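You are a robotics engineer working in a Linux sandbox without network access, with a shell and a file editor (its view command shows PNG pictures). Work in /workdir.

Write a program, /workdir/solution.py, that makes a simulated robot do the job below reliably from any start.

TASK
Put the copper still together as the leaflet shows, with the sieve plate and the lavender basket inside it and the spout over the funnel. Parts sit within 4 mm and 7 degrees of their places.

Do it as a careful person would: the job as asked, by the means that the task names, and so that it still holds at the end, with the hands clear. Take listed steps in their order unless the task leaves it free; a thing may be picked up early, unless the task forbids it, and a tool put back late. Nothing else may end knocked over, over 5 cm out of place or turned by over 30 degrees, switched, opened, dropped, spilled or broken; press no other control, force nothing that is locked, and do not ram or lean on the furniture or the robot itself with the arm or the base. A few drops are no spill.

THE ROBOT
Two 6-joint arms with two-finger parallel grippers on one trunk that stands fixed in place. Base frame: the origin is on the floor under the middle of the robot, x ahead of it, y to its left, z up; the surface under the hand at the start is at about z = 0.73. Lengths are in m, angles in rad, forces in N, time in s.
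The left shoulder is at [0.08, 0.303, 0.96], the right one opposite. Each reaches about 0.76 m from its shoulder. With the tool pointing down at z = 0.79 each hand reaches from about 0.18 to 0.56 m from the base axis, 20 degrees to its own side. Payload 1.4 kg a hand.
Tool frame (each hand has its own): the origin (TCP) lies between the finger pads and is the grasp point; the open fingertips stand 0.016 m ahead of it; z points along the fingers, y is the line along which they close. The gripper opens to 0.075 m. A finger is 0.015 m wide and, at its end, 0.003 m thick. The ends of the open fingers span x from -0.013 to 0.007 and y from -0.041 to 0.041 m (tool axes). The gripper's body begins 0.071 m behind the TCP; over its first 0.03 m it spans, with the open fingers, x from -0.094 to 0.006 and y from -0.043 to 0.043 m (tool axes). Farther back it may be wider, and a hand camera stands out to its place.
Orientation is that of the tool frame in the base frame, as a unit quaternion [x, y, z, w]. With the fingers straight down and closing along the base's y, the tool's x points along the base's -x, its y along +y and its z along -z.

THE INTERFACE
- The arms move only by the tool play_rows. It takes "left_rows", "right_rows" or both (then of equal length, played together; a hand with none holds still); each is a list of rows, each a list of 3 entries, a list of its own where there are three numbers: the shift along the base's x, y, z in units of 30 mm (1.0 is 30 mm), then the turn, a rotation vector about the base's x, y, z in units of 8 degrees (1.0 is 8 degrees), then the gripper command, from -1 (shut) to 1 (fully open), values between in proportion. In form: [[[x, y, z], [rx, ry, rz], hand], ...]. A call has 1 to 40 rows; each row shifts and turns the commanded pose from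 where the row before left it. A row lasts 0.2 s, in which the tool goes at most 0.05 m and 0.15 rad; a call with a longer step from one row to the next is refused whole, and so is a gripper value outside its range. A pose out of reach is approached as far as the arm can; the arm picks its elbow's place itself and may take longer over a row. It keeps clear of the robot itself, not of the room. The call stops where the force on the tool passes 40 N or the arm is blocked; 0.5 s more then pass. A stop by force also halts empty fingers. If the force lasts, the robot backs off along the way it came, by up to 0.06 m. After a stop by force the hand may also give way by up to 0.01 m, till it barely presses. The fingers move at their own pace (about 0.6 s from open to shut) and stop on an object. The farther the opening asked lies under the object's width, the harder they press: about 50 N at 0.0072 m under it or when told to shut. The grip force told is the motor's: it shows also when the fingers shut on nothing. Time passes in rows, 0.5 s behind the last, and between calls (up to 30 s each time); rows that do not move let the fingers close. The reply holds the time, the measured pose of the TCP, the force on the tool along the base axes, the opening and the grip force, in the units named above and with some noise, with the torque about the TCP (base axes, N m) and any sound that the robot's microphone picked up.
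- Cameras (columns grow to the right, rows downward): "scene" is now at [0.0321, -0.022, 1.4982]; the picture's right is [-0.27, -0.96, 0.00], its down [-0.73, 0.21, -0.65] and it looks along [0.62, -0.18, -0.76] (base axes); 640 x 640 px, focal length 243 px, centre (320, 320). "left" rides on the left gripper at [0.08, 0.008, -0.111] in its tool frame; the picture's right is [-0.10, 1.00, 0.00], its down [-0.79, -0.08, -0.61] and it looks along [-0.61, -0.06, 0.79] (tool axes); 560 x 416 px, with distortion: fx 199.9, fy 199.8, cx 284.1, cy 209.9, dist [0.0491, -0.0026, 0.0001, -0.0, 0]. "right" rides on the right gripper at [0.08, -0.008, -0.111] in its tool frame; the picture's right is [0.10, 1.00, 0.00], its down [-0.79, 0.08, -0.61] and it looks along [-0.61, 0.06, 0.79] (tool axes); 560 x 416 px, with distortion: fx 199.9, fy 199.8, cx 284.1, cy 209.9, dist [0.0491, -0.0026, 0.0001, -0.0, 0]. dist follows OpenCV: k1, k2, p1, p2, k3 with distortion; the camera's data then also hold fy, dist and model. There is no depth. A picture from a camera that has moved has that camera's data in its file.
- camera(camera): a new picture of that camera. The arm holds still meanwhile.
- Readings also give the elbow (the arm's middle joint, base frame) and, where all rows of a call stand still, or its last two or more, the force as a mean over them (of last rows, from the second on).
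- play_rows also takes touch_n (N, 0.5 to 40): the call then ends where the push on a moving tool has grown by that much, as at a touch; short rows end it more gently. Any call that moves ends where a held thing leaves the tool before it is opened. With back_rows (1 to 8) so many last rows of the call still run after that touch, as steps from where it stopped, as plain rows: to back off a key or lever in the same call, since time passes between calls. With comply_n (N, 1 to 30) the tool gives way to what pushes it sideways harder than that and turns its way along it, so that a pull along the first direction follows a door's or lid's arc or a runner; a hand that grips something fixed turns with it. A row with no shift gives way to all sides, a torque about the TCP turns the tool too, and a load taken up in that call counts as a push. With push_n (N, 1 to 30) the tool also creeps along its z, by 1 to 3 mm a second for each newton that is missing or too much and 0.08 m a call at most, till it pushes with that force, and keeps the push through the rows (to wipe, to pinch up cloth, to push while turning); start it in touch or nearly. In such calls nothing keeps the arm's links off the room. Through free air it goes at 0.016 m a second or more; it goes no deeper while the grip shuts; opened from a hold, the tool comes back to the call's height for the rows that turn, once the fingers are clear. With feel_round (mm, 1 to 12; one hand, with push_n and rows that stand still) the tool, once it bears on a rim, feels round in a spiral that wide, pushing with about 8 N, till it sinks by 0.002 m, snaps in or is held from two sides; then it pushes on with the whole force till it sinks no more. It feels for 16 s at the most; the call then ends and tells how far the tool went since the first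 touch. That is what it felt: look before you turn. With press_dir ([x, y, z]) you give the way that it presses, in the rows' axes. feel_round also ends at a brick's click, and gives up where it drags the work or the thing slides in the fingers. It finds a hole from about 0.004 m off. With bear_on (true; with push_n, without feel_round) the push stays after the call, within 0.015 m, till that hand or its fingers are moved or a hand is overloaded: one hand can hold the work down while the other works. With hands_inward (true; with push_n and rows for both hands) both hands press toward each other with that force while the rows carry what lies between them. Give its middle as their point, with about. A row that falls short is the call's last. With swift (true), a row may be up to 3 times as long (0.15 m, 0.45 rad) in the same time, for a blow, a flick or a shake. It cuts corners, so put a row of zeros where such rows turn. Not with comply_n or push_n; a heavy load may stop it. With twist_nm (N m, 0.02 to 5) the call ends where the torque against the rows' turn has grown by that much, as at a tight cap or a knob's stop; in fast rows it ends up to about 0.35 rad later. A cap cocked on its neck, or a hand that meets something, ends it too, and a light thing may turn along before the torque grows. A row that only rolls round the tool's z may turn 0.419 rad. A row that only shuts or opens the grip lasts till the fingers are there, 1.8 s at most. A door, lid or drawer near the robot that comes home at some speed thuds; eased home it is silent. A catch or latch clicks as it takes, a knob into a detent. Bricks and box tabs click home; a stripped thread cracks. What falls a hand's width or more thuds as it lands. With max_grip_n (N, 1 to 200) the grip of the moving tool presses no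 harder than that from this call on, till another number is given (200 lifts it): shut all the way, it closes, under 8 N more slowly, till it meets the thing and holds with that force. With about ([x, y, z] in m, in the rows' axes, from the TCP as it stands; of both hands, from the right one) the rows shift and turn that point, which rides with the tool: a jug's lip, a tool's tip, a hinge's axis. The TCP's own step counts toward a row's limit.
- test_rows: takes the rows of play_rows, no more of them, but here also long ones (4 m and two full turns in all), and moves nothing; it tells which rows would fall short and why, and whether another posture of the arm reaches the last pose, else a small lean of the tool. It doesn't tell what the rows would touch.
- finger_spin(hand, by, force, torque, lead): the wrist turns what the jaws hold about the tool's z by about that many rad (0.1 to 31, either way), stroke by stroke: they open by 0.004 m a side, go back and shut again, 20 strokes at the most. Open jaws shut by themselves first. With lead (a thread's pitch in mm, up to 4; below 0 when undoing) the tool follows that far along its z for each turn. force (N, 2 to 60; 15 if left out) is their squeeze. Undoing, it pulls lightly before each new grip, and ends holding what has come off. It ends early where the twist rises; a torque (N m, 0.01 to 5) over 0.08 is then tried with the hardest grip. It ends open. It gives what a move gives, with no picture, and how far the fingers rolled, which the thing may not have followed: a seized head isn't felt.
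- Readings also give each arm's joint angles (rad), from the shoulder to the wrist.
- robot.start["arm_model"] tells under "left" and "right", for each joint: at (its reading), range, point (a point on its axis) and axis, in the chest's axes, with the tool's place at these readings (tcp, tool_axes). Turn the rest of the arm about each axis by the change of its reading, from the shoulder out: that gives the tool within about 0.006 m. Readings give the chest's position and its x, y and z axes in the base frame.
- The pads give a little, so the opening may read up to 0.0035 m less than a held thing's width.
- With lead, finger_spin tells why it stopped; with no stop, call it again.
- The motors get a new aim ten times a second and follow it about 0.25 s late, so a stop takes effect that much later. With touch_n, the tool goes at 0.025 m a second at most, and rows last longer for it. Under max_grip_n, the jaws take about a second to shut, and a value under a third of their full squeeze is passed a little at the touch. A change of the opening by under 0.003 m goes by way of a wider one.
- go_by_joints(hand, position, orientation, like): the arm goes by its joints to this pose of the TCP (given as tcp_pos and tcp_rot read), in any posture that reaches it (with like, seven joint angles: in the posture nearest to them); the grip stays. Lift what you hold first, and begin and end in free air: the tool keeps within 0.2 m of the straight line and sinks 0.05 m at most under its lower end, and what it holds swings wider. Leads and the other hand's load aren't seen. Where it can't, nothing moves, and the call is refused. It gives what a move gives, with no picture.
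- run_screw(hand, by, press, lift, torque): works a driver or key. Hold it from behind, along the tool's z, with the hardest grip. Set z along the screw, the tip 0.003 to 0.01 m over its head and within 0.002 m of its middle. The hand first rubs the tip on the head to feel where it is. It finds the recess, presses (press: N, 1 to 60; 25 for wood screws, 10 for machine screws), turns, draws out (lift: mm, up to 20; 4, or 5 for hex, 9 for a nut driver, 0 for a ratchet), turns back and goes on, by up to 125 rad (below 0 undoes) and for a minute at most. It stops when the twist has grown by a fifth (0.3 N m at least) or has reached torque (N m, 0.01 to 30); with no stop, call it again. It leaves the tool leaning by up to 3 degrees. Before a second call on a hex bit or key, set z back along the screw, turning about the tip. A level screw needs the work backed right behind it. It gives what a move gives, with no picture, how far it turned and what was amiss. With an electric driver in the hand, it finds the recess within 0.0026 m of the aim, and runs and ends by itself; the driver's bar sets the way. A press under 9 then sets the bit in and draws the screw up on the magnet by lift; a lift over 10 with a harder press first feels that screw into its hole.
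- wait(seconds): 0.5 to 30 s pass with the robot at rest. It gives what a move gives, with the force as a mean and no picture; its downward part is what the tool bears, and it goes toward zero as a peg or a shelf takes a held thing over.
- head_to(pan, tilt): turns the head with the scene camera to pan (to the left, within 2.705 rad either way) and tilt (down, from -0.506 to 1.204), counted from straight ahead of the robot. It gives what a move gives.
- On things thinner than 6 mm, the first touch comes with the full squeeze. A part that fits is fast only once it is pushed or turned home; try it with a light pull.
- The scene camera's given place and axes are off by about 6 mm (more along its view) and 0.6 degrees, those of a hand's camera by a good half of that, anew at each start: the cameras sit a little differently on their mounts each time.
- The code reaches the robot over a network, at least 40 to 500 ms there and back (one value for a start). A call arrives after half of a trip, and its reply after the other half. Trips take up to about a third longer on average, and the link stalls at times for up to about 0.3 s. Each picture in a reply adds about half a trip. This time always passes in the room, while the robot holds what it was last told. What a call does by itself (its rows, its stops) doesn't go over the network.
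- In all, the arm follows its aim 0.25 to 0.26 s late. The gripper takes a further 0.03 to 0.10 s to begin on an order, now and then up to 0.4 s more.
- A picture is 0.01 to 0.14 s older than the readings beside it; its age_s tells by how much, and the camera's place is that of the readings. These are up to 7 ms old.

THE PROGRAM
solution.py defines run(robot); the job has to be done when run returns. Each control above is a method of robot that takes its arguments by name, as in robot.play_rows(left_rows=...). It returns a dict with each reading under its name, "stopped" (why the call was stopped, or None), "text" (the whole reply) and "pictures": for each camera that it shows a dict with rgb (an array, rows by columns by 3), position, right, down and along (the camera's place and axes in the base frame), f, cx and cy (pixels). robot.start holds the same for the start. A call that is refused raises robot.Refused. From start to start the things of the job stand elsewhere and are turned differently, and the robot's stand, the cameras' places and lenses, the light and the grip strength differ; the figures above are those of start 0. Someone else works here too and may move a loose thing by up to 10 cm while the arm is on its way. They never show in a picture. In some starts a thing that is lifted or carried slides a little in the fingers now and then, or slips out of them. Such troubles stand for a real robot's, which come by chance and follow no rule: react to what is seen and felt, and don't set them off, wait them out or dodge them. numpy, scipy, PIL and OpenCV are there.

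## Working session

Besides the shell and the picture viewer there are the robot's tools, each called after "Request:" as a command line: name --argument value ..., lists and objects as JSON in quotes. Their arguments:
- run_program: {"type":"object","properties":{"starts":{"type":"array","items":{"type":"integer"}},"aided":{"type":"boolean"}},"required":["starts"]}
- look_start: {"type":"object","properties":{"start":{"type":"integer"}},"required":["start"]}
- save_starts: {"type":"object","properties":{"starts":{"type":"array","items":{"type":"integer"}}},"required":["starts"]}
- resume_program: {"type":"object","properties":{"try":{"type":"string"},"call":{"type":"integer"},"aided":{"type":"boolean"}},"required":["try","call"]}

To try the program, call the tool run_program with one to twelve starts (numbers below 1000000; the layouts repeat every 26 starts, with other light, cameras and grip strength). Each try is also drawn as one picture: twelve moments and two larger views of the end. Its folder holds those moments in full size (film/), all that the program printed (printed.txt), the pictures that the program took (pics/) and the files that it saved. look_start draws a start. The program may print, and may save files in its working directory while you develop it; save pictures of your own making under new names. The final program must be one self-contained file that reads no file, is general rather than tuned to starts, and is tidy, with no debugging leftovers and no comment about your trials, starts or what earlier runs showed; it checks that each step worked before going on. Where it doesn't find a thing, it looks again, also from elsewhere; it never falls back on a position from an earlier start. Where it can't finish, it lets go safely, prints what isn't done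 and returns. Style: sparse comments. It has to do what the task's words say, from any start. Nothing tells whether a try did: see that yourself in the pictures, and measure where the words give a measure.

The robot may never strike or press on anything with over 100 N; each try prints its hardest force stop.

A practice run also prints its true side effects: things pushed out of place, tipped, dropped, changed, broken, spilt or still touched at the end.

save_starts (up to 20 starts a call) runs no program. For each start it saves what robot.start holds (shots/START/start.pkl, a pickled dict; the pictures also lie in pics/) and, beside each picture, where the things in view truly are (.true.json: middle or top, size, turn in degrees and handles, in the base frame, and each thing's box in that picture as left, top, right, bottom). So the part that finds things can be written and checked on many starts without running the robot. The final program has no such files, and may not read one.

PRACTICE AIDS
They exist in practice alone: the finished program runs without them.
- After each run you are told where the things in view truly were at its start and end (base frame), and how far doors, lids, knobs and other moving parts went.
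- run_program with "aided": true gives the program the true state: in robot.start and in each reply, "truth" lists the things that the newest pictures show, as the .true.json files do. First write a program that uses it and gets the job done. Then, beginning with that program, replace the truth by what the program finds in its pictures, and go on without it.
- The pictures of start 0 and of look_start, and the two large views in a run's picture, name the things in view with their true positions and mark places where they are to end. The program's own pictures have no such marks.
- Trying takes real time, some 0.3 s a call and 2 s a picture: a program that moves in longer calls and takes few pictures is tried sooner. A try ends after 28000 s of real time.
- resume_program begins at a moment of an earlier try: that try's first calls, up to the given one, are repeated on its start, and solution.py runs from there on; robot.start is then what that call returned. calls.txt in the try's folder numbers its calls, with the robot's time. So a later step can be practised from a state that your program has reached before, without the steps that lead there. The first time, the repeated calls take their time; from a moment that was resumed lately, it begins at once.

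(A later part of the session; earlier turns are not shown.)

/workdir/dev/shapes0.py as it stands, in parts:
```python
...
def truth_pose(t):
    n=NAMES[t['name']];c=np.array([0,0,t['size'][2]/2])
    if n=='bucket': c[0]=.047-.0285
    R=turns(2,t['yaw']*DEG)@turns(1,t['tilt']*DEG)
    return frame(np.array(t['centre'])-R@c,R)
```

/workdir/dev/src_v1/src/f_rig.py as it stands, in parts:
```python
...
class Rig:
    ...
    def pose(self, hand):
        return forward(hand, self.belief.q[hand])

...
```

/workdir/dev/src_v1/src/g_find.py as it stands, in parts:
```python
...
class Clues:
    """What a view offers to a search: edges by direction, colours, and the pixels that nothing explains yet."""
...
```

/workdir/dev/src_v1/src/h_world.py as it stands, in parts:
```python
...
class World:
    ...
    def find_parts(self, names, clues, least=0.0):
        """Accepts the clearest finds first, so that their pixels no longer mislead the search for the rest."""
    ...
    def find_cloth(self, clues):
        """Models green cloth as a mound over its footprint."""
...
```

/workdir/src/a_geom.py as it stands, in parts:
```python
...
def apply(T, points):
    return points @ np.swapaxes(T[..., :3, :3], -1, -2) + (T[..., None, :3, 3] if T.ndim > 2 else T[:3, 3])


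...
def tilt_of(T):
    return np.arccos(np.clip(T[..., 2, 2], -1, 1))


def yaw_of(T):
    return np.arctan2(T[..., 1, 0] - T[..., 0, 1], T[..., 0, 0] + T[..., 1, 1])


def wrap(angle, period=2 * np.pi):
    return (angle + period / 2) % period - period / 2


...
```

```bash
cd /workdir; sed -n 1,320p src/j_task.py
```

```text
# ---------------------------------------------------------------- the job

SQUEEZE = {'flask': 16, 'funnel': 16, 'basket': 16, 'thermometer': 16, 'pillar': 40}
TIPS = {'stove': -4, 'bucket': -4, 'swan': 0}  # degrees by which a part leans as it is drawn in; sockets lean back
HIGH = TABLE + 0.095  # above every loose part, wherever it may have got to
DANGLE = 0.03  # how much lower than believed a part may hang once it has shifted in the fingers
PATIENCE = 14


class Setback(Exception):
    """A step did not work out; the state of things must be looked at anew."""


def slide_spread(tool, down, turn, astray=0.3):
    """How a held thing may have moved between the pads, as a twist in the tool's frame."""
    cov = variances(np.array([astray, 0.2, astray]) * MM, np.array([0.5, turn, 0.5]) * DEG)
    gravity = tool[2, :3] * (1, 0, 1)
    cov[:3, :3] += np.outer(gravity, gravity) * (down * MM) ** 2
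    return cov


class Builder:
    def __init__(self, robot):
        self.world = World()
        self.belief = self.world.belief
        self.rig = Rig(robot, self.belief)
        self.parked, self.doubted, self.tries, self.checked = set(), set(), collections.Counter(), False
        self.origin, self.spare, self.gripped, self.clearness, self.unsure = None, ROOMY, 0.0, 0.0, False
        self.trace = []  #dev

    # Moving

    def held(self, hand):
        return next((name for name, holder in self.belief.holder.items() if holder == hand), None)

    def load(self, hand):
        name = self.held(hand)
        if not name:
            return NOTHING
        cloud = apply(self.belief.pose[name], thinned(SHAPES[name].cloud, 7 * MM))
        return np.vstack([cloud, cloud - DANGLE * self.belief.tool(hand)[2, :3]]) if self.unsure else cloud

    def span(self, hand):
        return self.rig.width(hand) if self.held(hand) else self.rig.opening[hand]

    def guard(self, hand, stopped):
        name = self.held(hand)
        if name and self.rig.width(hand) < 3 * MM:
            self.belief.drop(name)
            raise Setback(f'the {name} slipped out of the fingers')
        if stopped:
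            raise Setback(f'the {hand} arm was stopped: {stopped}')

    def travel(self, hand, q, floor=TABLE):
        self.park(other(hand))
        belief, arm = self.belief, self.world.arm(hand)
        route = arm.route(self.world.terrain(floor=floor), belief.joints(hand), q, self.span(hand), self.load(hand))
        if route is None and floor > TABLE:
            self.travel(hand, q)
        elif route is None:
            raise Setback(f'no clear way for the {hand} arm')
        else:
            self.parked.discard(hand)
            self.guard(hand, self.rig.follow(hand, [belief.reading_for(hand, q) for q in route]))

    def park(self, hand):
        if hand not in self.parked:
            self.travel(hand, PARK[hand], HIGH)
            self.parked.add(hand)

    def glide(self, hand, T):
        """A short straight move of the real tool to a pose."""
        start, q = self.rig.pose(hand), self.belief.reading_for(hand, self.world.arm(hand).joints(T)[0])
        twist = difference(forward(hand, q), start)
        shares = np.linspace(0, 1, int(max(norm(twist[:3]) / 0.012, norm(twist[3:]) / 0.06) + 2.8))[1:]
        self.guard(hand, self.rig.play(hand, [nudged(start, twist * s * (2 - s)) for s in shares]))

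    def hover(self, hand, T):
        return self.world.arm(hand).hover(self.world.terrain(), T, self.span(hand), self.load(hand))

    def joints_over(self, hand, T):
        return self.world.arm(hand).joints(self.hover(hand, T))[0]

    def rise(self, hand):
        self.glide(hand, self.hover(hand, self.belief.tool(hand)))

    def height(self, hand, T, point):
        return (apply(self.belief.tool(hand), point) - apply(T, point))[2]

    def steer(self, hand, T, point, sink, gain=0.6):
        """One step down that takes out a share of the error by which a point of the tool misses its place at T."""
        now = self.belief.tool(hand) @ frame(point)
        twist = difference(T @ frame(point), now) * gain * (1, 1, 0, 0.4, 0.4, 0.4) - sink * np.eye(6)[2]
        self.glide(hand, nudged(now, twist) @ frame(-point))

    def approach(self, hand, T, point, low, high):
        """Sinks steadily to a height over T. With the joints' friction, a hand that turns back jumps sideways."""
        for _ in range(14):
            height = self.height(hand, T, point)
            if low < height < high:
                break
            step = 0.7 * (height - max(low, high - 3 * MM))
            self.steer(hand, T, point, np.clip(step, 1.5 * MM, max(4 * MM, step / 2)) if step > 0 else step - MM)

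    def press(self, hand, T, point, mouth, push=0.0):
        """Sinks in short steps until the load bears on something. Returns its height over T and the force."""
        free, stalls, gap = self.rig.push(hand) - push, 0, self.height(hand, T, point)
        for _ in range(30):
            push, down = self.rig.push(hand) - free, gap < 2 * MM
            if gap < -6 * MM or push > (1.3 if down else 2.5) or stalls > (1 if down else 2):
                break
            sink = 8 * MM if 0.012 < gap < mouth - 5 * MM and push < 1 and not stalls else 3.5 * MM
            self.steer(hand, T, point, sink, 0.6 if gap > mouth - 2 * MM else 0.15)
            gap, before = self.height(hand, T, point), gap
            stalls = stalls + 1 if before - gap < 1.2 * MM else 0
            self.trace.append('%.1f/%.1f' % (gap * 1e3, self.rig.push(hand) - free))  #dev
            if before - gap > 2.5 * MM and self.rig.push(hand) - free < 0.8:
                free += 0.4 * (self.rig.push(hand) - free)
        return gap, self.rig.push(hand) - free

    def draw_in(self, hand, T, point, way, push):
        """Draws a load lightly along the rim that bears it till it drops in, and straightens it. Returns the force."""
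        free, start = self.rig.push(hand) - push, self.belief.tool(hand) @ frame(point)
        rim = self.height(hand, T, point)
        for step in range(1, 9):
            if self.height(hand, T, point) < max(rim - 2.2 * MM, 2.5 * MM):
                break
            sink = np.clip(1.5 - (self.rig.push(hand) - free), -2, 2) * MM
            self.steer(hand, shifted(start, 1.2 * MM * step * way) @ frame(-point), point, sink, 0.8)
            self.trace.append('>%.1f/%.1f' % (self.height(hand, T, point) * 1e3, self.rig.push(hand) - free))  #dev
        self.glide(hand, frame(apply(self.belief.tool(hand), point) - MM * Z, T[:3, :3]) @ frame(-point))
        self.trace.append('|%.1f/%.1f' % (self.height(hand, T, point) * 1e3, self.rig.push(hand) - free))  #dev
        return self.rig.push(hand) - free

    # Looking

    def look(self, camera):
        view, world = self.rig.photo(camera), self.world
        world.observe(view)
        for name, (support, edges) in view.seen.items():
            if name in ('base', *world.resting_parts()) and edges > 30 and support < 0.26 and not world.covered(name):
                self.doubted.add(name)
        return view

    def overview(self):
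        """Finds the table and the large things on it with the head's camera. Returns its last picture."""
        world, known = self.world, self.belief.pose
        for pan, tilt in ((-0.2, 1.0), (0.1, 0.9), (-0.5, 0.9), (-0.2, 0.95)):
            self.rig.turn_head(pan, tilt)
            view = self.rig.photo('scene')
            view.fixed = view.blockers = world.robot_layout(view)
            clues = [Clues(view)]
            if world.find_fixtures(clues):
                break
        if 'table' not in known:
            raise Setback('the table was not found')
        world.find_boards(clues)
        world.find_cloth(clues)
        return view

    def sweep(self, hand):
        """Pictures from well above this hand's side of the table."""
        front, left = self.belief.pose['table'][:2, 3] + (-0.35, 0.53)
        columns = {'left': (left - 0.14, max(left - 0.4, 0)), 'right': (min(left - 0.66, -0.1), max(left - 0.92, -0.6))}
        views = []
        for y, order in zip(columns[hand], (1, -1)):
            for ahead, lean in ((0.1, 0), (0.17, 20), (0.27, 30))[::order]:
                x = max(front + ahead, 0.25 + ahead / 4)
                azimuth = np.arctan2(y - root(hand)[1], x - root(hand)[0]) / 2
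                q, margin = inverse(hand, frame((x, y, TABLE + 0.19), pointing(azimuth, lean * DEG)))
                if margin > 0.03 and not self.rig.follow(hand, [q], 0.04):
                    views.append(self.rig.photo(hand))
        self.rig.follow(hand, [PARK[hand]], 0.04)
        return views

    def survey(self):
        world = self.world
        for hand in HANDS:
            self.rig.follow(hand, [PARK[hand]])
            self.parked.add(hand)
        views = [self.overview(), *self.sweep('left'), *self.sweep('right'), self.rig.photo('scene')]
        world.review(views)
        world.review(views)
        clues = [Clues(view) for view in views]
        world.find_fixtures(clues)
        world.refit_leaflet(clues)
        world.find_boards(clues)
        world.review(views)
        world.find_cloth(clues)
        world.find_parts(list(PARTS), clues)
        world.review(views)
        for name in world.resting_parts():
            world.settle(name)

    def vantage(self, hand, point, near, earlier):
        """Joint angles for a clear picture of a point from well above the loose parts, unlike the earlier ones."""
        arm, terrain = self.world.arm(hand), self.world.terrain(floor=HIGH)
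        azimuth, lean, back = np.mgrid[0:360:15, -20:61:20, 70:200:30].reshape(3, -1)
        tools = frame(point, pointing(azimuth * DEG, lean * DEG)) @ frame(np.outer(back * MM, -Z))
        q, margin = arm.joints(tools)
        eyes = (tools @ MOUNT[hand])[:, :3, 3]
        sight, cost = unit(eyes - point), norm((q - near) * EFFORT, axis=1) + back / 100
        for before in (unit(view.pose[:3, 3] - point) for view in earlier):
            cost += 3 * np.maximum(sight @ before, 0) ** 4 + 2 * (unit(sight[:, :2]) @ unit(before[:2])) ** 4
        good = np.flatnonzero(margin > 0.1)
        good = good[arm.room(terrain, q[good], self.span(hand), self.load(hand)) > 0.012]
        others = [(SHAPES[name], inv(T)) for name, T in self.world.resting_parts().items()
                  if norm(apply(T, SHAPES[name].centre) - point) > 0.02]
        for k in good[np.argsort(cost[good])[:40]]:
            spots = point + 0.015 * sight[k] + 0.012 * spins(4)[:, 0]
            hidden = [shape.hides(apply(T, eyes[k]), apply(T, spots)).mean() for shape, T in others]
            cost[k] += 5 * max(hidden, default=0)
        return q[good[cost[good].argmin()]] if len(good) else None

    def view_of(self, point, earlier, hand=None, near=None):
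        """One more picture of a point, by the given hand or the nearer one."""
        first = hand or next(iter(HANDS.keys() - self.parked), 'left' if point[1] > 0 else 'right')
        for hand in (first, other(first)):
            q = self.vantage(hand, point, self.belief.joints(hand) if near is None else near, earlier)
            if q is not None:
                self.travel(hand, q, HIGH)
                return self.look(hand)
        return self.view_from_head()

    def view_from_head(self):
        for hand in HANDS:
            self.park(hand)
        return self.look('scene')

    def inspect(self, name, views=(), needed=2, hand=None, near=None):
        """Confirms from different sides where a resting thing is, or else counts it as lost."""
        world, belief, views = self.world, self.belief, list(views)
        expected = belief.pose[name]
        point = apply(expected, SHAPES[name].centre * (1, 1, 1.4))
        while len(views) < 3:
            views.append(self.view_of(point, views, hand, near))
            self.note('inspect', name, views[-1])  #dev
            support, edges = np.array([view.seen.get(name, (0, 0)) for view in views]).T
            bar = (0.5 if len(views) < 3 else SURE) - faintness(name, expected)
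            if len(views) >= needed and edges.max() > 22 and support @ edges > bar * edges.sum():
                break
            near = None
        else:
            world.misses.append((name, expected))
            belief.drop(name)
            self.note('LOST', name)  #dev
        self.doubted.discard(name)
        if name in world.resting_parts():
            world.settle(name, 1.1 if name in world.seated else min(0.6 + 0.1 * self.tries[name], 1.1))
            self.note('fault %.2f' % world.fault(name) if world.ready_for(name) else 'fault -', name)  #dev

    def find(self, names, views, least):
        """Returns the things that these pictures do not show."""
        clues = [Clues(view) for view in views]
        if 'base' in names and self.world.find_fixtures(clues, ['base']):
            self.world.follow_base()
        self.world.find_parts([name for name in names if name in PARTS], clues, least)
        self.note('found %s' % {n: np.round(self.world.log.get(n, 0), 2).tolist() for n in names if n in self.belief.pose}, names[0])  #dev
        return [name for name in names if name not in self.belief.pose]

    def search(self, names):
        """Looks for lost things: where they were last, then all over the table, each time from other places."""
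        world, belief = self.world, self.belief
        rng, views = np.random.default_rng(max(self.tries[name] for name in names)), []
        for name in [name for name in names if name in belief.last_seen][:2]:
            centre, around = apply(belief.last_seen[name], SHAPES[name].centre), []
            points = [np.r_[centre[:2] + rng.normal(size=2) * 0.01, TABLE + 0.03]] * 3
            if name in PARTS and world.ready_for(name) and norm((world.seat(name)[:3, 3] - centre)[:2]) < 0.03:
                points = [apply(world.seat(name), SHAPES[name].centre)] * 2 + points[:2]
            for point in points:
                around.append(self.view_of(point, around))
                self.note('search', name, around[-1])  #dev
            views += around
        names = self.find(names, views, 0.45) if views else names
        if not names:
            return
        for ahead, aside in itertools.product((-0.2, 0), (0.36, 0.12, -0.12, -0.36)):
            x, y = belief.pose['table'][:2, 3] + (ahead, aside * (1 if ahead else -1)) + rng.normal(size=2) * 0.03
            point = np.array([np.clip(x, 0.28, 0.62), y, TABLE + 0.04])
            views.append(self.view_of(point, views[-1:], 'left' if y > 0 else 'right'))
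        names = self.find(names, views + [self.view_from_head()], 0)
        if names:
            raise Setback('not found: ' + ', '.join(names))

    # Handling

    def slide(self, name, *spread):
        A = lever(-self.belief.pose[name][:3, 3])
        self.belief.loosen(name, A @ slide_spread(self.belief.tool(self.belief.holder[name]), *spread) @ A.T)

    def refit_load(self, name, view, support):
        """Searches for the held part between the pads. Tells whether it was found to have slid."""
        belief, shape, options = self.belief, SHAPES[name], []
        tool, before = belief.tool(view.name), belief.world(name)
        view.blockers = [entry for entry in view.blockers if entry[0] != name]
        slides = itertools.product((0, 4, 8, 13, 19), (0, -7, 7, -15, 15, -25, 25, -38, 38))
        for down, turn in [*slides, (-6, 0), (-13, 0), (-20, 0)]:
            T = tool @ frame(-down * MM * unit(tool[2, :3] * (1, 0, 1)), turns(1, turn * DEG)) @ belief.pose[name]
            A = lever(tool[:3, 3] - apply(T, shape.centre)) @ both(tool)
            T, better, _ = fit(shape, T, A @ slide_spread(tool, 3, 5, 0.7) @ A.T, [view])
            options.append((better - 0.15 * norm(difference(T, before)), T))
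        merit, T = max(options, key=lambda option: option[0])
        self.note('slide? %.2f -> %.2f %s' % (support, merit, np.round(difference(T, before) * ([1e3] * 3 + [1 / DEG] * 3), 1)), name)  #dev
        if merit < max(support + 0.04, 0.4):
            return False
        belief.pose[name] = inv(tool) @ T
        self.slide(name, 2, 3, 1)
        return True

    def too_faint(self, name, support, edges):
        """Whether a close look fails to confirm a part. The bar sinks each time that this has held up the work."""
        bar = 0.36 - faintness(name, self.belief.world(name)) - 0.03 * self.tries[name, 'faint']
        return edges > 35 and support < bar

    def look_at_load(self, name, *spread):
        hand = self.belief.holder[name]
        self.slide(name, *spread)
        view = self.look(hand)
```

```bash
cd /workdir; sed -n 321,620p src/j_task.py
```

```text
        support, edges = view.seen.get(name, (0, 0))
        if edges > 30 and support < max(self.clearness - 0.1, 0.5) and self.refit_load(name, view, support):
            support, edges = self.look(hand).seen.get(name, (0, 0))
        self.clearness = support
        regripped = abs(self.rig.width(hand) - self.gripped) > 3 * MM
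        self.unsure = self.too_faint(name, support, edges) or regripped and support < 0.55

    def pick(self, name, grasp, plan):
        belief, rig, hand = self.belief, self.rig, plan.hand
        self.travel(hand, self.joints_over(hand, belief.pose[name] @ grasp))
        for height in (6 * MM, 0):
            self.clearness, edges = self.look(hand).seen.get(name, (0, 0))
            if edges > 30 and self.clearness < 0.44:
                belief.loosen(name, resting(3, 3, 1))
                self.clearness, edges = self.look(hand).seen.get(name, (0, 0))
            self.note('hover' if height else 'at grasp', name, self.last_view, difference(belief.tool(hand), belief.pose[name] @ grasp))  #dev
            if self.too_faint(name, self.clearness, edges):
                self.tries[name, 'faint'] += 1
                self.doubted.add(name)
                raise Setback(f'the {name} is not where it was')
            if height:
                self.glide(hand, shifted(belief.pose[name] @ grasp, 0.016 * Z))
            self.approach(hand, belief.pose[name] @ grasp, 0 * Z, -0.8 * MM, height + 2 * MM)
        self.doubted.discard(name)
        rig.set_opening(hand, 0, still=6, max_grip_n=SQUEEZE.get(name, 28))
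        self.origin, self.gripped, self.unsure = belief.pose[name], rig.width(hand), False
        self.note('shut %.1f of %.1f' % (rig.width(hand) * 1e3, plan.width * 1e3), name, None, difference(belief.tool(hand), belief.pose[name] @ grasp))  #dev
        if abs(self.gripped - plan.width + MM) > 3.5 * MM:
            rig.set_opening(hand, min(plan.width + plan.spare, OPEN), still=4)
            self.doubted.add(name)
            raise Setback(f'the {name} was not properly in the fingers')
        belief.hand_over(name, hand)
        self.world.seated.discard(name)
        self.slide(name, 0.3, 1, 0.4)
        for point in plan.axis:
            belief.centre_in_grip(name, point)
        if PARTS[name].ways == 4:
            belief.centre_in_grip(name, plan.axis[0] + 0.03 * np.rint(cross(Z, grasp[:3, 1])))
        self.rise(hand)
        self.look_at_load(name, 1.2, 1.2)
        self.note('lifted', name, self.last_view)  #dev

    def best_release(self, name, targets):
        """The one of these poses, or of their likes by symmetry, at which the held part is best let go of."""
        belief, hand = self.belief, self.belief.holder[name]
        arm, terrain = self.world.arm(hand), self.world.terrain()
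        poses = (np.array(targets)[:, None] @ frame(R=spins(PARTS[name].ways or 48))).reshape(-1, 4, 4)
        tools = poses @ inv(belief.pose[name])
        rise = terrain.lift(apply(poses[0], SHAPES[name].cloud), 3) + 0.02
        q, margin = arm.joints(shifted(tools[None], np.array([1.5 * MM * Z, rise * Z])[:, None]))
        q, margin = q[0], margin.min(0)
        cost = strain(q, margin.clip(0)) + 2 * tools[:, 2, 2] + 6 * tools[:, 2, 1] ** 2
        good = np.flatnonzero((margin > 0.02) & (tools[:, 2, 2] < 0.2))
        good = good[np.argsort(cost[good])[:400]]
        opening = min(self.span(hand) + LET_GO * self.spare, OPEN)
        cost = cost[good] + tightness(arm.room(terrain, q[good], opening) + 1.5 * MM)
        return poses[good[cost.argmin()]] if np.isfinite(cost).any() else None

    def put(self, name, target, final):
        """Lowers the held part into its seat, its holder or on to a free spot, and lets go once it is down."""
        world, belief, hand = self.world, self.belief, self.belief.holder[name]
        in_holder = name == 'swan' and tilt_of(target) < 0.2 and not self.unsure
        parent = PARTS[name].parent if final else 'cooler board' if in_holder else None
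        planned, mouth = target @ inv(belief.pose[name]), world.terrain().lift(apply(target, SHAPES[name].cloud), 2)
        foot = 0.028 * Z * (name == 'swan') if parent else SHAPES[name].centre
        on_parent = inv(belief.pose[parent]) @ target if parent else None

        def place():
            pose = world.goal(name) if final else belief.pose[parent] @ on_parent if parent else target
            return spun(name, pose, planned @ belief.pose[name])

        def aim(way=0 * Z):
            """The tool's pose with the part down, or tipped and set back to be drawn in; and the part's foot."""
            point = apply(belief.pose[name], foot)
            twist = np.r_[-3 * MM * way, TIPS.get(name, 4) * DEG * cross(Z, way)]
            return nudged(place() @ inv(belief.pose[name]) @ frame(point), twist) @ frame(-point), point

        def check(*spread):
            self.look_at_load(name, *spread)
            self.note({1.2: 'over', 0.2: 'near'}[spread[0]], name, self.last_view, difference(belief.tool(hand) @ frame(aim()[1]), aim()[0] @ frame(aim()[1])))  #dev
            if final and self.doubted & set(bearers(name)):
                raise Setback(f'the seat of the {name} has moved')
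            if parent and self.unsure:
                raise Setback(f'the {name} has shifted in the fingers')

        self.travel(hand, self.joints_over(hand, aim()[0]))
        check(1.2, 0.8)
        if norm(difference(aim()[0], planned) * (1, 1, 1, 0.06, 0.06, 0.06)) > 0.012:
            raise Setback(f'the {name} has slid in the fingers')
        mouth += DANGLE * self.unsure
        square = PARTS[name].ways == 4
        sight = unit((aim()[0][:3, :3] @ (aim()[1] - MOUNT[hand][:3, 3])) * (1, 1, 0))
        ways = turns(2, np.array([45, 225, 135, 315, 45] if square else [0, 180, 45, 225, 135]) * DEG) @ sight
        for way in [*ways, 0 * Z] if parent and square else [0 * Z, *ways]:
            self.glide(hand, shifted(aim(way)[0], (mouth + 0.02) * Z))
            self.approach(hand, *aim(way), mouth + 0.014, mouth + 0.03)
            for height in (0.011, 4 * MM) if parent else (5 * MM,):
                check(0.2, 0.3, 0.1)
                self.approach(hand, *aim(way), -1, mouth + height)
            self.note('aligned', name, None, difference(belief.tool(hand) @ frame(aim()[1]), aim(way)[0] @ frame(aim()[1])))  #dev
            self.trace = []  #dev
            gap, push = self.press(hand, *aim(way), mouth)
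            if way.any():
                gap, push = self.press(hand, *aim(), mouth, self.draw_in(hand, *aim(), way, push))
            self.note('pressed gap %.1f of %.1f %s' % (gap * 1e3, mouth * 1e3, ' '.join(self.trace)), name)  #dev
            if not parent or self.is_down(name, bearers(name) if final else [parent], place, gap, mouth, way.any()):
                eased = shifted(self.rig.pose(hand), np.clip(push - 0.3, 0, 4) * MM * Z)
                self.guard(hand, self.rig.play(hand, [eased]))
                self.let_go(name, place(), parent)
                return True
        self.rise(hand)
        return False

    def is_down(self, name, supports, place, gap, mouth, dragged):
        """Learns from the height at which the held part came to bear, and tells whether it is down in its place."""
        belief, deep = self.belief, -4.5 * MM < gap < 3.3 * MM
        for bearer in supports:
            belief.loosen(bearer, resting(0.6, 1, 0.2, 0.6) if bearer in PARTS else resting(0.5, 0.3))
        self.slide(name, 0.8, 1.5 if dragged else 0.8, 0.3 if gap < 3 * MM else 1)
        if gap > 3 * MM and abs(gap - mouth) < 4.5 * MM:
            belief.expect(name, shifted(belief.world(name), (mouth - gap) * Z), resting(99, 99, 1, 99), supports[0])
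        if deep:
            belief.expect(name, place(), resting(1.5, 99, 1, 99), supports[0])
        if gap < 5 * MM:
            self.look_at_load(name, 0, 0, 0)
            self.note('down', name, self.last_view, difference(belief.world(name), place()))  #dev
        off = difference(belief.world(name), place())
        return deep and abs(off[2]) < 3.3 * MM and norm(off[:2]) < 5 * MM and norm(off[3:]) < 10 * DEG

    def release_width(self, hand):
        """Shares the room between the inside and the outside of the fingers, which would wedge in a neck."""
        terrain, tool, width = self.world.terrain(), self.belief.tool(hand), self.rig.width(hand)

        def room(opening):
            fingers = np.vstack([shape.cloud + Y * side * opening / 2 for side, shape in FINGERS.items()])
            return min(terrain.room(apply(tool, fingers)).min() + 1.5 * MM, (opening - width - MM) / 2)

        return max(np.minimum(width + np.array([6.5, 8, 10, 13, 17, 22]) * MM, OPEN), key=room)

    def let_go(self, name, place, parent):
        belief, hand = self.belief, self.belief.holder[name]
        opening = self.release_width(hand)
        belief.hand_over(name, None)
        if not parent:
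            belief.put(name, toppled(name, belief.pose[name]), resting(3, 3, 3, 1))
        belief.loosen(name, loose(2, 5))
        if parent:
            belief.expect(name, place, resting(1, 99, 0.5, 5) if name in WOBBLY else resting(1.5, 99, 0.7, 2.5), parent)
        self.rig.set_opening(hand, opening, still=5)
        self.rise(hand)
        view = self.rig.photo(hand)
        if name in WOBBLY:
            self.world.find_lean(name, view)
        self.world.observe(view)
        self.note('left', name, view)  #dev
        self.inspect(name, [view], 3 if name in WOBBLY else 2, hand)

    def put_aside(self, name, planned=()):
        world, origin = self.world, self.origin
        terrain, present = world.terrain(), self.belief.world(name)[:3, :3]
        from_holder = name in SLOTS and tilt_of(origin) < 0.2
        back = [origin] * int(origin[2, 3] < TABLE + 0.04 and not from_holder and not world.collides(name, origin))
        as_it_is = [standing(name, R @ present, spot) for spot in world.free_spots(name, terrain) for R in spins(12)]
        stopovers = ([way[0] for way in batch] for batch in world.stopovers(name, origin, terrain))
        for targets in [as_it_is] if self.unsure else itertools.chain([planned, back], stopovers, [as_it_is]):
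            target = self.best_release(name, targets) if targets else None
            if target is not None and self.put(name, target, False):
                return
        raise Setback(f'nowhere to put the {name}')

    def take(self, name, plan):
        """Takes a part as planned, if it is still where the plan has it."""
        belief, before = self.belief, self.belief.pose[name]
        grasp, upright, was_in_place = inv(before) @ plan.grasp, tilt_of(before) < 3 * DEG, self.world.in_place(name)
        self.note('plan %s c%.1f%s lean %.0f %.0f %s' % (plan.hand, plan.cost, 'T' * (plan.spare < ROOMY), 180 - tilt_of(plan.grasp) / DEG, 180 - tilt_of(plan.target @ grasp) / DEG, plan.final or 'relay t%.0f' % (tilt_of(plan.target) / DEG)), name)  #dev
        self.spare, self.rig.opening[plan.hand] = plan.spare, min(plan.width + plan.spare, OPEN)
        belief.loosen(name, resting(1.5, 3) if upright else loose(2, 4))
        self.inspect(name, needed=1 if upright else 2, hand=plan.hand, near=self.joints_over(plan.hand, plan.grasp))
        if name in belief.pose and (was_in_place or not self.world.in_place(name)):
            belief.pose[name] = spun(name, belief.pose[name], before)
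            if norm(difference(belief.pose[name] @ grasp, plan.grasp) * (1, 1, 1, 0.05, 0.05, 0.05)) < 0.008:
                self.pick(name, grasp, plan)

    def carry(self, name, shunned=None):
        """Brings a part to its seat or a step nearer to it, or else away from a point that it is to shun."""
        world, belief, wanted, planned = self.world, self.belief, shunned is None, []
        self.tries[name] += 1
        if name not in belief.holder:
            plan = world.plan(name, wanted, shunned, 2 * max(self.tries[name] - 3, 0))
            crowder = world.crowder(name) if plan is None and wanted and self.tries[name] > 1 else None
            if plan:
                self.take(name, plan)
                planned = [] if plan.final else [plan.target]
            elif crowder:
                self.carry(crowder, belief.pose[name][:3, 3])
            else:
                self.doubted.add(name)
                raise Setback(f'no way to take the {name}')
        if name in belief.holder:
            target = self.best_release(name, [world.goal(name)]) if wanted and not planned and not self.unsure else None
            if target is None or not self.put(name, target, True):
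                self.tries[name, 'faint'] += self.unsure
                self.put_aside(name, planned)

    def back_off(self):
        for hand in HANDS.keys() - self.parked:
            arm = self.world.arm(hand)
            if not self.held(hand) and self.rig.opening[hand] == 0:
                self.rig.set_opening(hand, 0.03)
            if arm.room(self.world.terrain(), self.belief.joints(hand), self.span(hand), self.load(hand)) < 0.01:
                with contextlib.suppress(Setback):
                    self.rise(hand)

    # The whole job

    def left_to_do(self):
        return [name for name in PARTS if not self.world.in_place(name)]

    def look_over(self):
        views = []
        for name in ('boiler', 'bucket', 'swan'):
            views.append(self.view_of(apply(self.belief.pose[name], SHAPES[name].centre), views[-1:]))
            self.note('final', name, views[-1])  #dev
        self.doubted.update(WOBBLY)
        self.checked = True

    def advance(self):
        """Does the next thing that is due."""
        world, belief = self.world, self.belief
        self.doubted &= belief.pose.keys() - belief.holder.keys()
        lost = [name for name in ('base', *PARTS) if name not in belief.pose]
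        if self.doubted and 'base' not in lost:
            name = min(self.doubted, key=['base', *PARTS].index)
            self.tries[name, 'doubts'] += 1
            belief.loosen(name, resting(2, 1) if name == 'base' else loose(1.5, 3))
            self.inspect(name)
        elif lost:
            self.tries.update(lost)
            self.search(lost)
        elif not self.left_to_do():
            self.look_over()
        else:
            due, self.checked = self.left_to_do()[0], False
            blocker = world.blocker(due)
            name = next(iter(belief.holder), blocker or due)
            self.carry(name, None if name == due and not blocker else belief.world(due)[:3, 3])

    def attempt(self, step, *arguments):
        try:
            step(*arguments)
        except Setback as setback:
            print('Setback:', setback)
            self.note('SETBACK %s' % setback, 'base')  #dev
            self.tries['setbacks'] += 0.3
            self.back_off()

    def clear_hands(self):
        """Puts down what is still held, if all else fails straight below the hand, and parks the arms."""
        for hand in HANDS:
            for _ in range(3):
                if self.held(hand):
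                    self.attempt(self.put_aside, self.held(hand))
            if self.held(hand):
                self.rig.play(hand, shifted(self.rig.pose(hand), np.outer(np.arange(1, 36), -0.01 * Z)), touch_n=5)
                self.belief.hand_over(self.held(hand), None)
                self.rig.set_opening(hand, min(self.rig.width(hand) + ROOMY, OPEN), still=5)
                self.back_off()
        for hand in [*HANDS] * 2:
            self.attempt(self.park, hand)

    def build(self):
        self.attempt(self.survey)
        while 'table' in self.belief.pose and max(self.tries.values(), default=0) < PATIENCE:
            if self.checked and not self.doubted and not self.left_to_do():
                break
            self.attempt(self.advance)
        self.clear_hands()
        print('Not done, these are not in place: ' + ', '.join(self.left_to_do()) if self.left_to_do()
              else 'The still is assembled.')


def run(robot):
    Builder(robot).build()
```

```bash
cd /workdir/dev; cat t_c1.py; echo ----; cat t_sv.py; echo ----; cat replay.py; echo ----; cat spy.py; echo ---; cat z.py; cat core.py; cat stub.py; ls /tmp/sv | wc -l; cat ed.py; cat dg.py
```

```text
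"""cache surveys up to the part search"""
from t_sv import *
core.DEBUG=False
os.makedirs('/tmp/sv',exist_ok=True)
for run in sys.argv[1:]:
    try: b,views=survey('/workdir/runs/'+run)
    except Exception as e: print(run,repr(e));continue
    pickle.dump((views,vars(b.belief),b.rig.robot.layout),open('/tmp/sv/%s.pkl'%run,'wb'))
----
"""surveys again from recorded pictures"""
from replay import *
import core;core.DEBUG=True
import sys
class R2(Replay):
    class Refused(Exception):pass
def survey(d,parts=False):
    rb=R2(d);rb.P=sorted(rb.P,key=lambda f:int(f.split('/')[-1].split('_')[0]));b=Builder(rb);W=b.world;views=[];b.note=lambda *a:0
    while 1:
        n,k,r=rb.L[rb.k]
        if n!='camera': b.rig.take(getattr(rb,n)());continue
        v=b.rig.photo(k['camera']);views.append(v)
        if len(views)==1:
            v.fixed=v.blockers=W.robot_layout(v);c=[Clues(v)];W.find_fixtures(c);W.find_boards(c);W.find_cloth(c)
        elif v.name=='scene': break
    W.review(views);b.first=[v.seen for v in views];W.review(views);clues=[Clues(v) for v in views];W.find_fixtures(clues);W.refit_leaflet(clues);W.find_boards(clues);W.review(views)
    if parts: W.find_cloth(clues);W.find_parts(list(PARTS),clues);W.review(views)
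    return b,views
def clar(seen):
    s=np.array([v for n,v in seen.items() if ':' not in n]).reshape(-1,2);return s[:,0]@s[:,1]/(s[:,1].sum()+1e-9)
if __name__=='__main__':
    TR=pickle.load(open('truths.pkl','rb'));out=[]
    for d in sys.argv[2:]:
        try: b,views=survey('/workdir/runs/'+d)
        except Exception as e: print(d,repr(e));continue
        B=b.belief;tr=TR[b.rig.robot.layout];g=np.mean([B.pose[n][:3,3]-truth_pose(tr[n])[:3,3] for n in ('base',)],0)
        out.append((d,g,{h:B.error[h].copy() for h in HANDS}))
        print(d,'gauge',(g[:2]*1e3).round(0),'last %.2f/%.2f'%(np.mean([clar(v.seen) for v in views]),min(clar(v.seen) for v in views if v.seen)),' '.join('%s %.2f'%(n[:3],sum(v.seen[n][0]*v.seen[n][1] for v in views if n in v.seen)/(sum(v.seen[n][1] for v in views if n in v.seen)+1e-9)) for n in ('table','leaflet')),*['%s %.2f %s'%(h[0],np.mean([v.seen[h+':%d'%k][0] for v in views if v.name==h for k in (1,-1)]),(B.error[h][LENS]*([1e3]*3+[57]*3)).round(1)) for h in HANDS],*[' | Z%s S%s%s'%((e[ZEROS]/DEG).round(1),(e[STAND][:3]*1e3).round(0),(e[STAND][3:5]/DEG).round(1)) for e in ()],flush=True)
    pickle.dump(out,open(sys.argv[1],'wb'))
----
from spy import *
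from t_mount import stream
import glob,json,os
class Replay:
    def __init__(s,d):
        s.L=stream(d+'/log.pkl');s.P=sorted(f for f in glob.glob(d+'/pics/*.png') if '/000_' not in f);s.k=0;s.p=0
        n=int(d.split('start')[1]);s.start=pickle.load(open(d+'/start.pkl' if os.path.exists(d+'/start.pkl') else f'/workdir/shots/{n}/start.pkl','rb'));s.layout=n%26
    def __getattr__(s,n):
        def f(**k):
            name,args,r=s.L[s.k];s.k+=1;r=dict(r);assert name==n,(name,n,s.k)
            if n=='camera':
                f=s.P[s.p];s.p+=1;j=json.load(open(f[:-3]+'json'));j['rgb']=cv2.imread(f)[...,::-1];r['pictures']={k['camera']:j}
            return r
        return f
def surveyed(d):
    b=Builder(Replay(d));keep={}
    f=b.world.find_parts
    def g(names,clues): keep['clues']=clues;keep['stage']=pickle.dumps(b.belief);f(names,clues)
    b.world.find_parts=g;b.survey();b.world.find_parts=f;return b,keep
if __name__=='__main__':
    import sys
    TR=pickle.load(open('truths.pkl','rb'))
    for d in sorted(glob.glob('/workdir/runs/'+sys.argv[1])):
        b,keep=surveyed(d);B=b.belief;tr=TR[b.rig.robot.layout];G=B.pose['base']@inv(truth_pose(tr['base']));out=d[-10:]
        for n in PARTS:
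            if n not in B.pose: out+=' | %s T%d MISSING'%(n,tr[n]['tilt']);continue
            T=B.pose[n];U=G@truth_pose(tr[n]);sh=SHAPES[n]
            e=norm(apply(T,sh.centre)-apply(U,sh.centre))*1e3 if not tr[n]['tilt'] or n!='bucket' else norm(apply(T,sh.centre)-apply(G,np.array(tr[n]['centre'])))*1e3
            a=tilt_of(T)/DEG;y=wrap(yaw_of(T)-yaw_of(U),2*np.pi/max(PARTS[n].ways,1))/DEG*(PARTS[n].ways>0 and not tr[n]['tilt'])
            if e>6 or abs(a-tr[n]['tilt'])>3 or abs(y)>4 or b.world.log[n][2]<.5: out+=' | %s e%.0f t%.0f/%d y%.0f s%.2f %.2f'%(n,e,a,tr[n]['tilt'],y,*b.world.log[n][:2])
        print(out,flush=True)
----
from core import *
import pickle,time,traceback,resource
from shapes0 import NAMES,truth_pose
from show import draw
class Spy:
    def __init__(s,r): s.r=r;s.Refused=r.Refused;s.start=r.start;s.truth={};pickle.dump(r.start,open('start.pkl','wb'));s.fresh={};s.log=open('log.pkl','wb');s.absorb(r.start);s.n=0
    def absorb(s,r):
        if r.get('truth'):
            s.fresh={NAMES.get(t['name'],t['name']):t for t in r['truth']};s.truth.update(s.fresh)
    def __getattr__(s,n):
        def f(**k):
            r=getattr(s.r,n)(**k);s.n+=1
            if n=='camera': s.absorb(r);s.last=r
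            pickle.dump((n,k,{a:b for a,b in r.items() if a not in('pictures','truth')}),s.log);s.log.flush()
            return r
        return f
class Dev(Builder):
    def __init__(s,robot):
        s.spy=Spy(robot);s.out=open('notes.txt','w');s.rec=open('rec.pkl','wb');s.t0=time.time();super().__init__(s.spy)
    def look(s,c): s.last_view=super().look(c);return s.last_view
    def say(s,*a): print(*a,file=s.out,flush=True)
    def note(s,tag,name,view=None,err=None):
        B=s.belief;h=B.holder.get(name) or (view.name if view is not None and view.name in HANDS else None)
        o='%3d %-8s %-9s'%(s.spy.n,name,tag)
        if err is not None: o+=' e%s'%' '.join('%.1f'%x for x in err[:3]*1e3)+' r%.1f'%(norm(err[3:])/DEG)
        if h: o+=' F%s w%.0f'%(' '.join('%.0f'%x for x in s.rig.reading[h+'_contact_force']),s.rig.width(h)*1e3)
        if view is not None:
            par=PARTS[name].parent if name in PARTS else 'base';F=s.spy.fresh
            o+=' | '+' '.join('%s %.2f/%d'%(n[:4],*view.seen[n]) for n in (name,par) if n in view.seen)
            low=['%s %.2f/%d'%(n,*v) for n,v in view.seen.items() if v[0]<.33 and v[1]>30 and n in PARTS and n!=name]
            if name in F and name in B.pose:
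                mid=lambda n:np.array([{'bucket':.0185,'swan':-.0005}.get(n,0),0,F[n]['size'][2]/2])
                ref=par if par in F and par in B.pose and norm(np.array(F[name]['centre'])-F[par]['centre'])<.15 else None
                if ref:
                    tru=np.array(F[name]['centre'])-F[par]['centre'];bel=apply(B.world(name),mid(name))-apply(B.world(par),mid(par))
                    o+=' | true %s t%d b-t %s t%.1f'%(' '.join('%.0f'%x for x in tru*1e3),F[name]['tilt'],' '.join('%.1f'%x for x in (bel-tru)*1e3),tilt_of(B.world(name))/DEG)
                else: o+=' | abs t%d b-t %s t%.1f'%(F[name]['tilt'],' '.join('%.1f'%x for x in (apply(B.world(name),mid(name))-F[name]['centre'])*1e3),tilt_of(B.world(name))/DEG)
            if low: o+=' LOW '+', '.join(low)
            cv2.imwrite('v%03d_%s_%s.jpg'%(s.spy.n,name,tag.split()[0]),draw(view,2)[::-1,::-1] if view.name in HANDS else draw(view,2))
            pickle.dump(dict(n=s.spy.n,tag=tag,name=name,pic={k:v for k,v in s.spy.last['pictures'][view.name].items() if k!='rgb'},cam=view.name,pose=view.pose,width=view.width,q=view.q,white=view.white,things={n:B.world(n) for n in B.pose},holder=dict(B.holder),tools={h:B.tool(h) for h in HANDS},truth=dict(s.spy.fresh),seen=view.seen),s.rec);s.rec.flush()
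        s.say(o)
    def finish(s):
        F=s.spy.truth;G=truth_pose(F['base']);o=''
        for n in PARTS:
            if n not in F: continue
            c=apply(G,drawn(n)+np.array([{'bucket':.0185,'swan':-.0005}.get(n,0),0,F[n]['size'][2]/2]));e=(F[n]['centre']-c)*1e3
            y=wrap(F[n]['yaw']-F['base']['yaw'],360/PARTS[n].ways) if PARTS[n].ways else 0
            o+=' %s%.1f'%(n[:2],norm(e))+('t%d'%F[n]['tilt'] if F[n]['tilt']>1 else '')+('y%d'%y if abs(y)>1 else '')+('z%.0f'%e[2] if abs(e[2])>1.6 else '')
        s.say('999 FINAL'+o)
        print('calls',s.spy.n,'real %.0f cpu %.0f mem %d'%(time.time()-s.t0,time.process_time(),resource.getrusage(0).ru_maxrss/1e3))
def go(robot,cls=Dev):
    d=cls(robot)
    try: d.build()
    except Exception: print(traceback.format_exc()[-700:])
    d.finish()
class Dropper(Dev):
    """practice only: lets go of some parts half way, to exercise the recovery"""
    def __init__(s,robot,names):
        super().__init__(robot);s.rng=np.random.default_rng(int(robot.start['pictures']['scene']['rgb'].sum()));s.todo=set(names(s.rng));follow=s.rig.follow
        def f(hand,route,*a,**k):
            n=s.held(hand)
            if n not in s.todo: return follow(hand,route,*a,**k)
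            s.todo.discard(n);q=s.belief.q[hand];follow(hand,[q+(route[0]-q)*s.rng.uniform(.15,.7)])
            s.note('DROP at %s'%s.belief.world(n)[:3,3].round(2),n);s.rig.set_opening(hand,min(s.rig.width(hand)+.03,OPEN),still=4);s.rig.set_opening(hand,0,still=5)
            return follow(hand,route,*a,**k)
        s.rig.follow=f
---
"""zoomed raw+overlay crops of recorded views: z.py run name n1 n2 ..."""
from spy import *
from t_mount import stream
from show import *
import sys,glob,json
def views(run,ns=None):
    d='/workdir/runs/'+run;L=[l[0] for l in stream(d+'/log.pkl')];P=sorted((f for f in glob.glob(d+'/pics/*.png') if '/000_' not in f),key=lambda f:int(f.split('/')[-1].split('_')[0]))
    for r in stream(d+'/rec.pkl'):
        if ns is not None and r['n'] not in ns: continue
        f=P[L[:r['n']].count('camera')-1];pic=dict(r['pic']);pic['rgb']=cv2.imread(f)[...,::-1]
        v=View(r['cam'],pic);v.pose,v.width,v.q,v.white=r['pose'],r['width'],r['q'],r['white']
        v.fixed=[(f"{h}:{s}" if h==v.name else ':',sh,r['tools'][h]@frame(Y*s*v.width[h]/2)) for h in HANDS for s,sh in FINGERS.items()]+[(':',PALM,r['tools'][h]) for h in HANDS]
        v.blockers=[(n,SHAPES[n],T) for n,T in r['things'].items()]+v.fixed
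        yield r,v
if __name__=='__main__':
    ims=[];name=sys.argv[2];rad=float(sys.argv[3])*MM
    for r,v in views(sys.argv[1],[int(a) for a in sys.argv[4:]]):
        c=apply(r['things'][name],SHAPES[name].centre*(1,1,.6));p=v.project(c)[0];k=rad*v.f[0]/((c-v.pose[:3,3])@v.pose[:3,2])
        for dots in (0,1):
            im=draw(v,300/(2*k),(p[0]-k,p[1]-k,p[0]+k+1,p[1]+k+1),dots=dots)[:300,:300][::-1,::-1].copy();cv2.putText(im,'%d %s'%(r['n'],r['tag']),(3,15),0,.5,(0,255,255),1);ims.append(im)
    sheet('/workdir/pics/a.png',ims,4)
for _f in ['a_geom','b_arm','c_shapes','d_view','e_belief','f_rig','g_find','h_world','i_plan','j_task']: exec(compile(open(f'/workdir/src/{_f}.py').read(),_f+'.py','exec'))
np.set_printoptions(precision=4,suppress=True,linewidth=170)
import sys,os; os.environ['OMP_NUM_THREADS']=os.environ['OPENBLAS_NUM_THREADS']='1'; sys.path.insert(0,'/workdir/dev')
from spy import *
def run(robot): go(robot)
44
def sub(f,a,b,cnt=1):
    f='/workdir/src/'+f;s=open(f).read();assert s.count(a)>=1,(f,a[:60]);open(f,'w').write(s.replace(a,b) if cnt==0 else s.replace(a,b,cnt))
def between(f,a,b,new):
    f='/workdir/src/'+f;s=open(f).read();i=s.index(a);j=s.index(b,i) if b else len(s);open(f,'w').write(s[:i]+new+s[j:])
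J,W,P,V,B,F,R='j_task.py','h_world.py','i_plan.py','d_view.py','e_belief.py','g_find.py','f_rig.py'
import sys,re,glob
for d in sorted(glob.glob('/workdir/runs/%s'%sys.argv[1]),key=lambda d:int(d.split('start')[1])):
    L=open(d+'/notes.txt').read().split('\n');out=[];mis=[]
    for l in L:
        m=re.search(r'fault ([\d.]+)',l);g=re.search(r'gap (-?[\d.]+)',l);s=re.search(r'slide\? ([\d.]+) -> ([\d.]+)',l)
        if m and float(m[1])<3: mis.append(l.split()[1][:3]+m[1].lstrip('0'))
        if 'DROP' in l or 'LOST' in l or 'SETBACK' in l or 'found' in l or 'relay' in l or 'FINAL' in l or (g and not -3<float(g[1])<3.3) or (s and float(s[2])>float(s[1])+.02):
            if g: l=l[:l.index(' of ')].replace('pressed ','')+'/'+l.split(' of ')[1].split()[0]
            out.append(re.sub(r' +',' ',re.sub(r'np.float64\(([\d.]{4})\d*\)',r'\1',re.sub(r' F-?\d.*','',l.replace('base     SETBACK','!')))).strip()[:210 if 'FINAL' in l else 100])
    n=int(sys.argv[2]) if sys.argv[2:] else 25
    print('==',d.split('/')[-1],' '.join(mis));print('  '+' ; '.join(out[:n]+[o for o in out[n:] if 'FINAL' in o]))
```

```bash
cd /workdir/dev; cat > t_c2.py <<'E'
"""part search on cached surveys"""
from spy import *
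import sys,glob,os
TR=pickle.load(open('truths.pkl','rb'))
def load(run):
    views,bv,lay=pickle.load(open('/tmp/sv/%s.pkl'%run,'rb'));W=World();vars(W.belief).update(bv);return W,views,lay
def errors(W,lay):
    B=W.belief;tr=TR[lay];G=B.pose['base']@inv(truth_pose(tr['base']));out=''
    for n in PARTS:
        if n not in B.pose: out+=' | %s T%d MISSING'%(n,tr[n]['tilt']);continue
        T=B.pose[n];U=G@truth_pose(tr[n]);sh=SHAPES[n]
        e=norm(apply(T,sh.centre)-apply(U,sh.centre))*1e3 if not tr[n]['tilt'] or n!='bucket' else norm(apply(T,sh.centre)-apply(G,np.array(tr[n]['centre'])))*1e3
        a=tilt_of(T)/DEG;y=wrap(yaw_of(T)-yaw_of(U),2*np.pi/max(PARTS[n].ways,1))/DEG*(PARTS[n].ways>0 and not tr[n]['tilt'])
        if e>8 or abs(a-tr[n]['tilt'])>5 or abs(y)>5 or W.log[n][2]<.5: out+=' | %s e%.0f t%.0f/%d y%.0f s%.2f %.2f'%(n,e,a,tr[n]['tilt'],y,*W.log[n][:2])
    return out
if __name__=='__main__':
    for run in sys.argv[1:]:
        W,views,lay=load(run);t=time.time();clues=[Clues(v) for v in views];W.find_cloth(clues);W.find_parts(list(PARTS),clues)
        print(run,'%.0fs'%(time.time()-t),errors(W,lay),flush=True)
        os.makedirs('/tmp/sp',exist_ok=True);pickle.dump((vars(W.belief),W.log),open('/tmp/sp/%s.pkl'%run,'wb'))
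E
export OMP_NUM_THREADS=1 OPENBLAS_NUM_THREADS=1
L=$(ls /tmp/sv | sed 's/.pkl//'); A=$(echo "$L" | head -22); B=$(echo "$L" | tail -22)
(python t_c2.py $A > /tmp/c2a.txt 2>&1 &  python t_c2.py $B > /tmp/c2b.txt 2>&1; wait); cat /tmp/c2a.txt /tmp/c2b.txt
```

```text
019_start0 19s 
019_start1 20s 
019_start12 29s  | sieve e2 t0/0 y0 s0.52 0.61
019_start13 25s 
019_start14 25s 
019_start3 24s 
019_start8 27s  | thermometer e2 t0/0 y0 s0.65 0.65
019_start9 20s 
022_start11 18s 
022_start15 21s 
022_start17 21s 
024_start10 22s 
024_start16 19s 
024_start19 28s  | burner e5 t96/90 y0 s0.46 0.46 | bucket e9 t26/0 y23 s0.67 0.54
024_start20 19s 
024_start21 15s 
024_start22 22s 
024_start23 22s  | pillar e1 t0/0 y8 s0.57 0.54
025_start2 48s  | bucket e3 t0/0 y-1 s0.65 0.64 | coil e2 t26/26 y0 s0.61 0.60 | sieve e2 t0/0 y-0 s0.64 0.63 | column e2 t0/0 y-0 s0.56 0.56
025_start24 29s  | bucket e1 t0/0 y1 s0.61 0.62 | thermometer e2 t0/0 y-0 s0.43 0.56
025_start25 29s  | sieve e3 t0/0 y0 s0.65 0.64
025_start4 22s 
025_start5 19s 
025_start6 30s 
026_start7 19s 
027_start28 27s  | bucket e3 t0/0 y0 s0.67 0.65
027_start29 29s  | coil e15 t11/22 y-0 s0.54 0.56
027_start33 28s  | bucket e34 t175/6 y-0 s0.63 0.40 | coil e4 t0/0 y0 s0.66 0.65
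027_start34 37s  | burner e16 t157/0 y-0 s0.44 0.51 | bucket e3 t0/0 y1 s0.66 0.66 | boiler e2 t0/0 y0 s0.49 0.49 | column e3 t0/0 y-0 s0.57 0.56
027_start36 18s 
027_start43 22s 
027_start45 23s 
029_start59 20s 
029_start60 21s  | burner e13 t157/0 y-0 s0.49 0.54 | funnel e478 t42/0 y-0 s0.54 0.42 | bucket e3 t0/0 y1 s0.67 0.67 | coil T0 MISSING | column e574 t0/0 y-0 s0.51 0.49 | thermometer e290 t0/0 y0 s0.63 0.62
029_start61 25s  | sieve e1 t42/43 y0 s0.66 0.64
029_start62 22s 
029_start63 28s  | flask e3 t6/0 y-0 s0.61 0.63 | funnel T0 MISSING
029_start64 26s  | column e3 t0/0 y0 s0.58 0.57
029_start65 29s  | column e1 t0/0 y-0 s0.53 0.54
029_start66 25s  | helmet e4 t6/7 y0 s0.69 0.68
029_start67 26s 
029_start68 23s  | thermometer e2 t0/0 y0 s0.49 0.49
029_start69 21s 
029_start70 20s 
```

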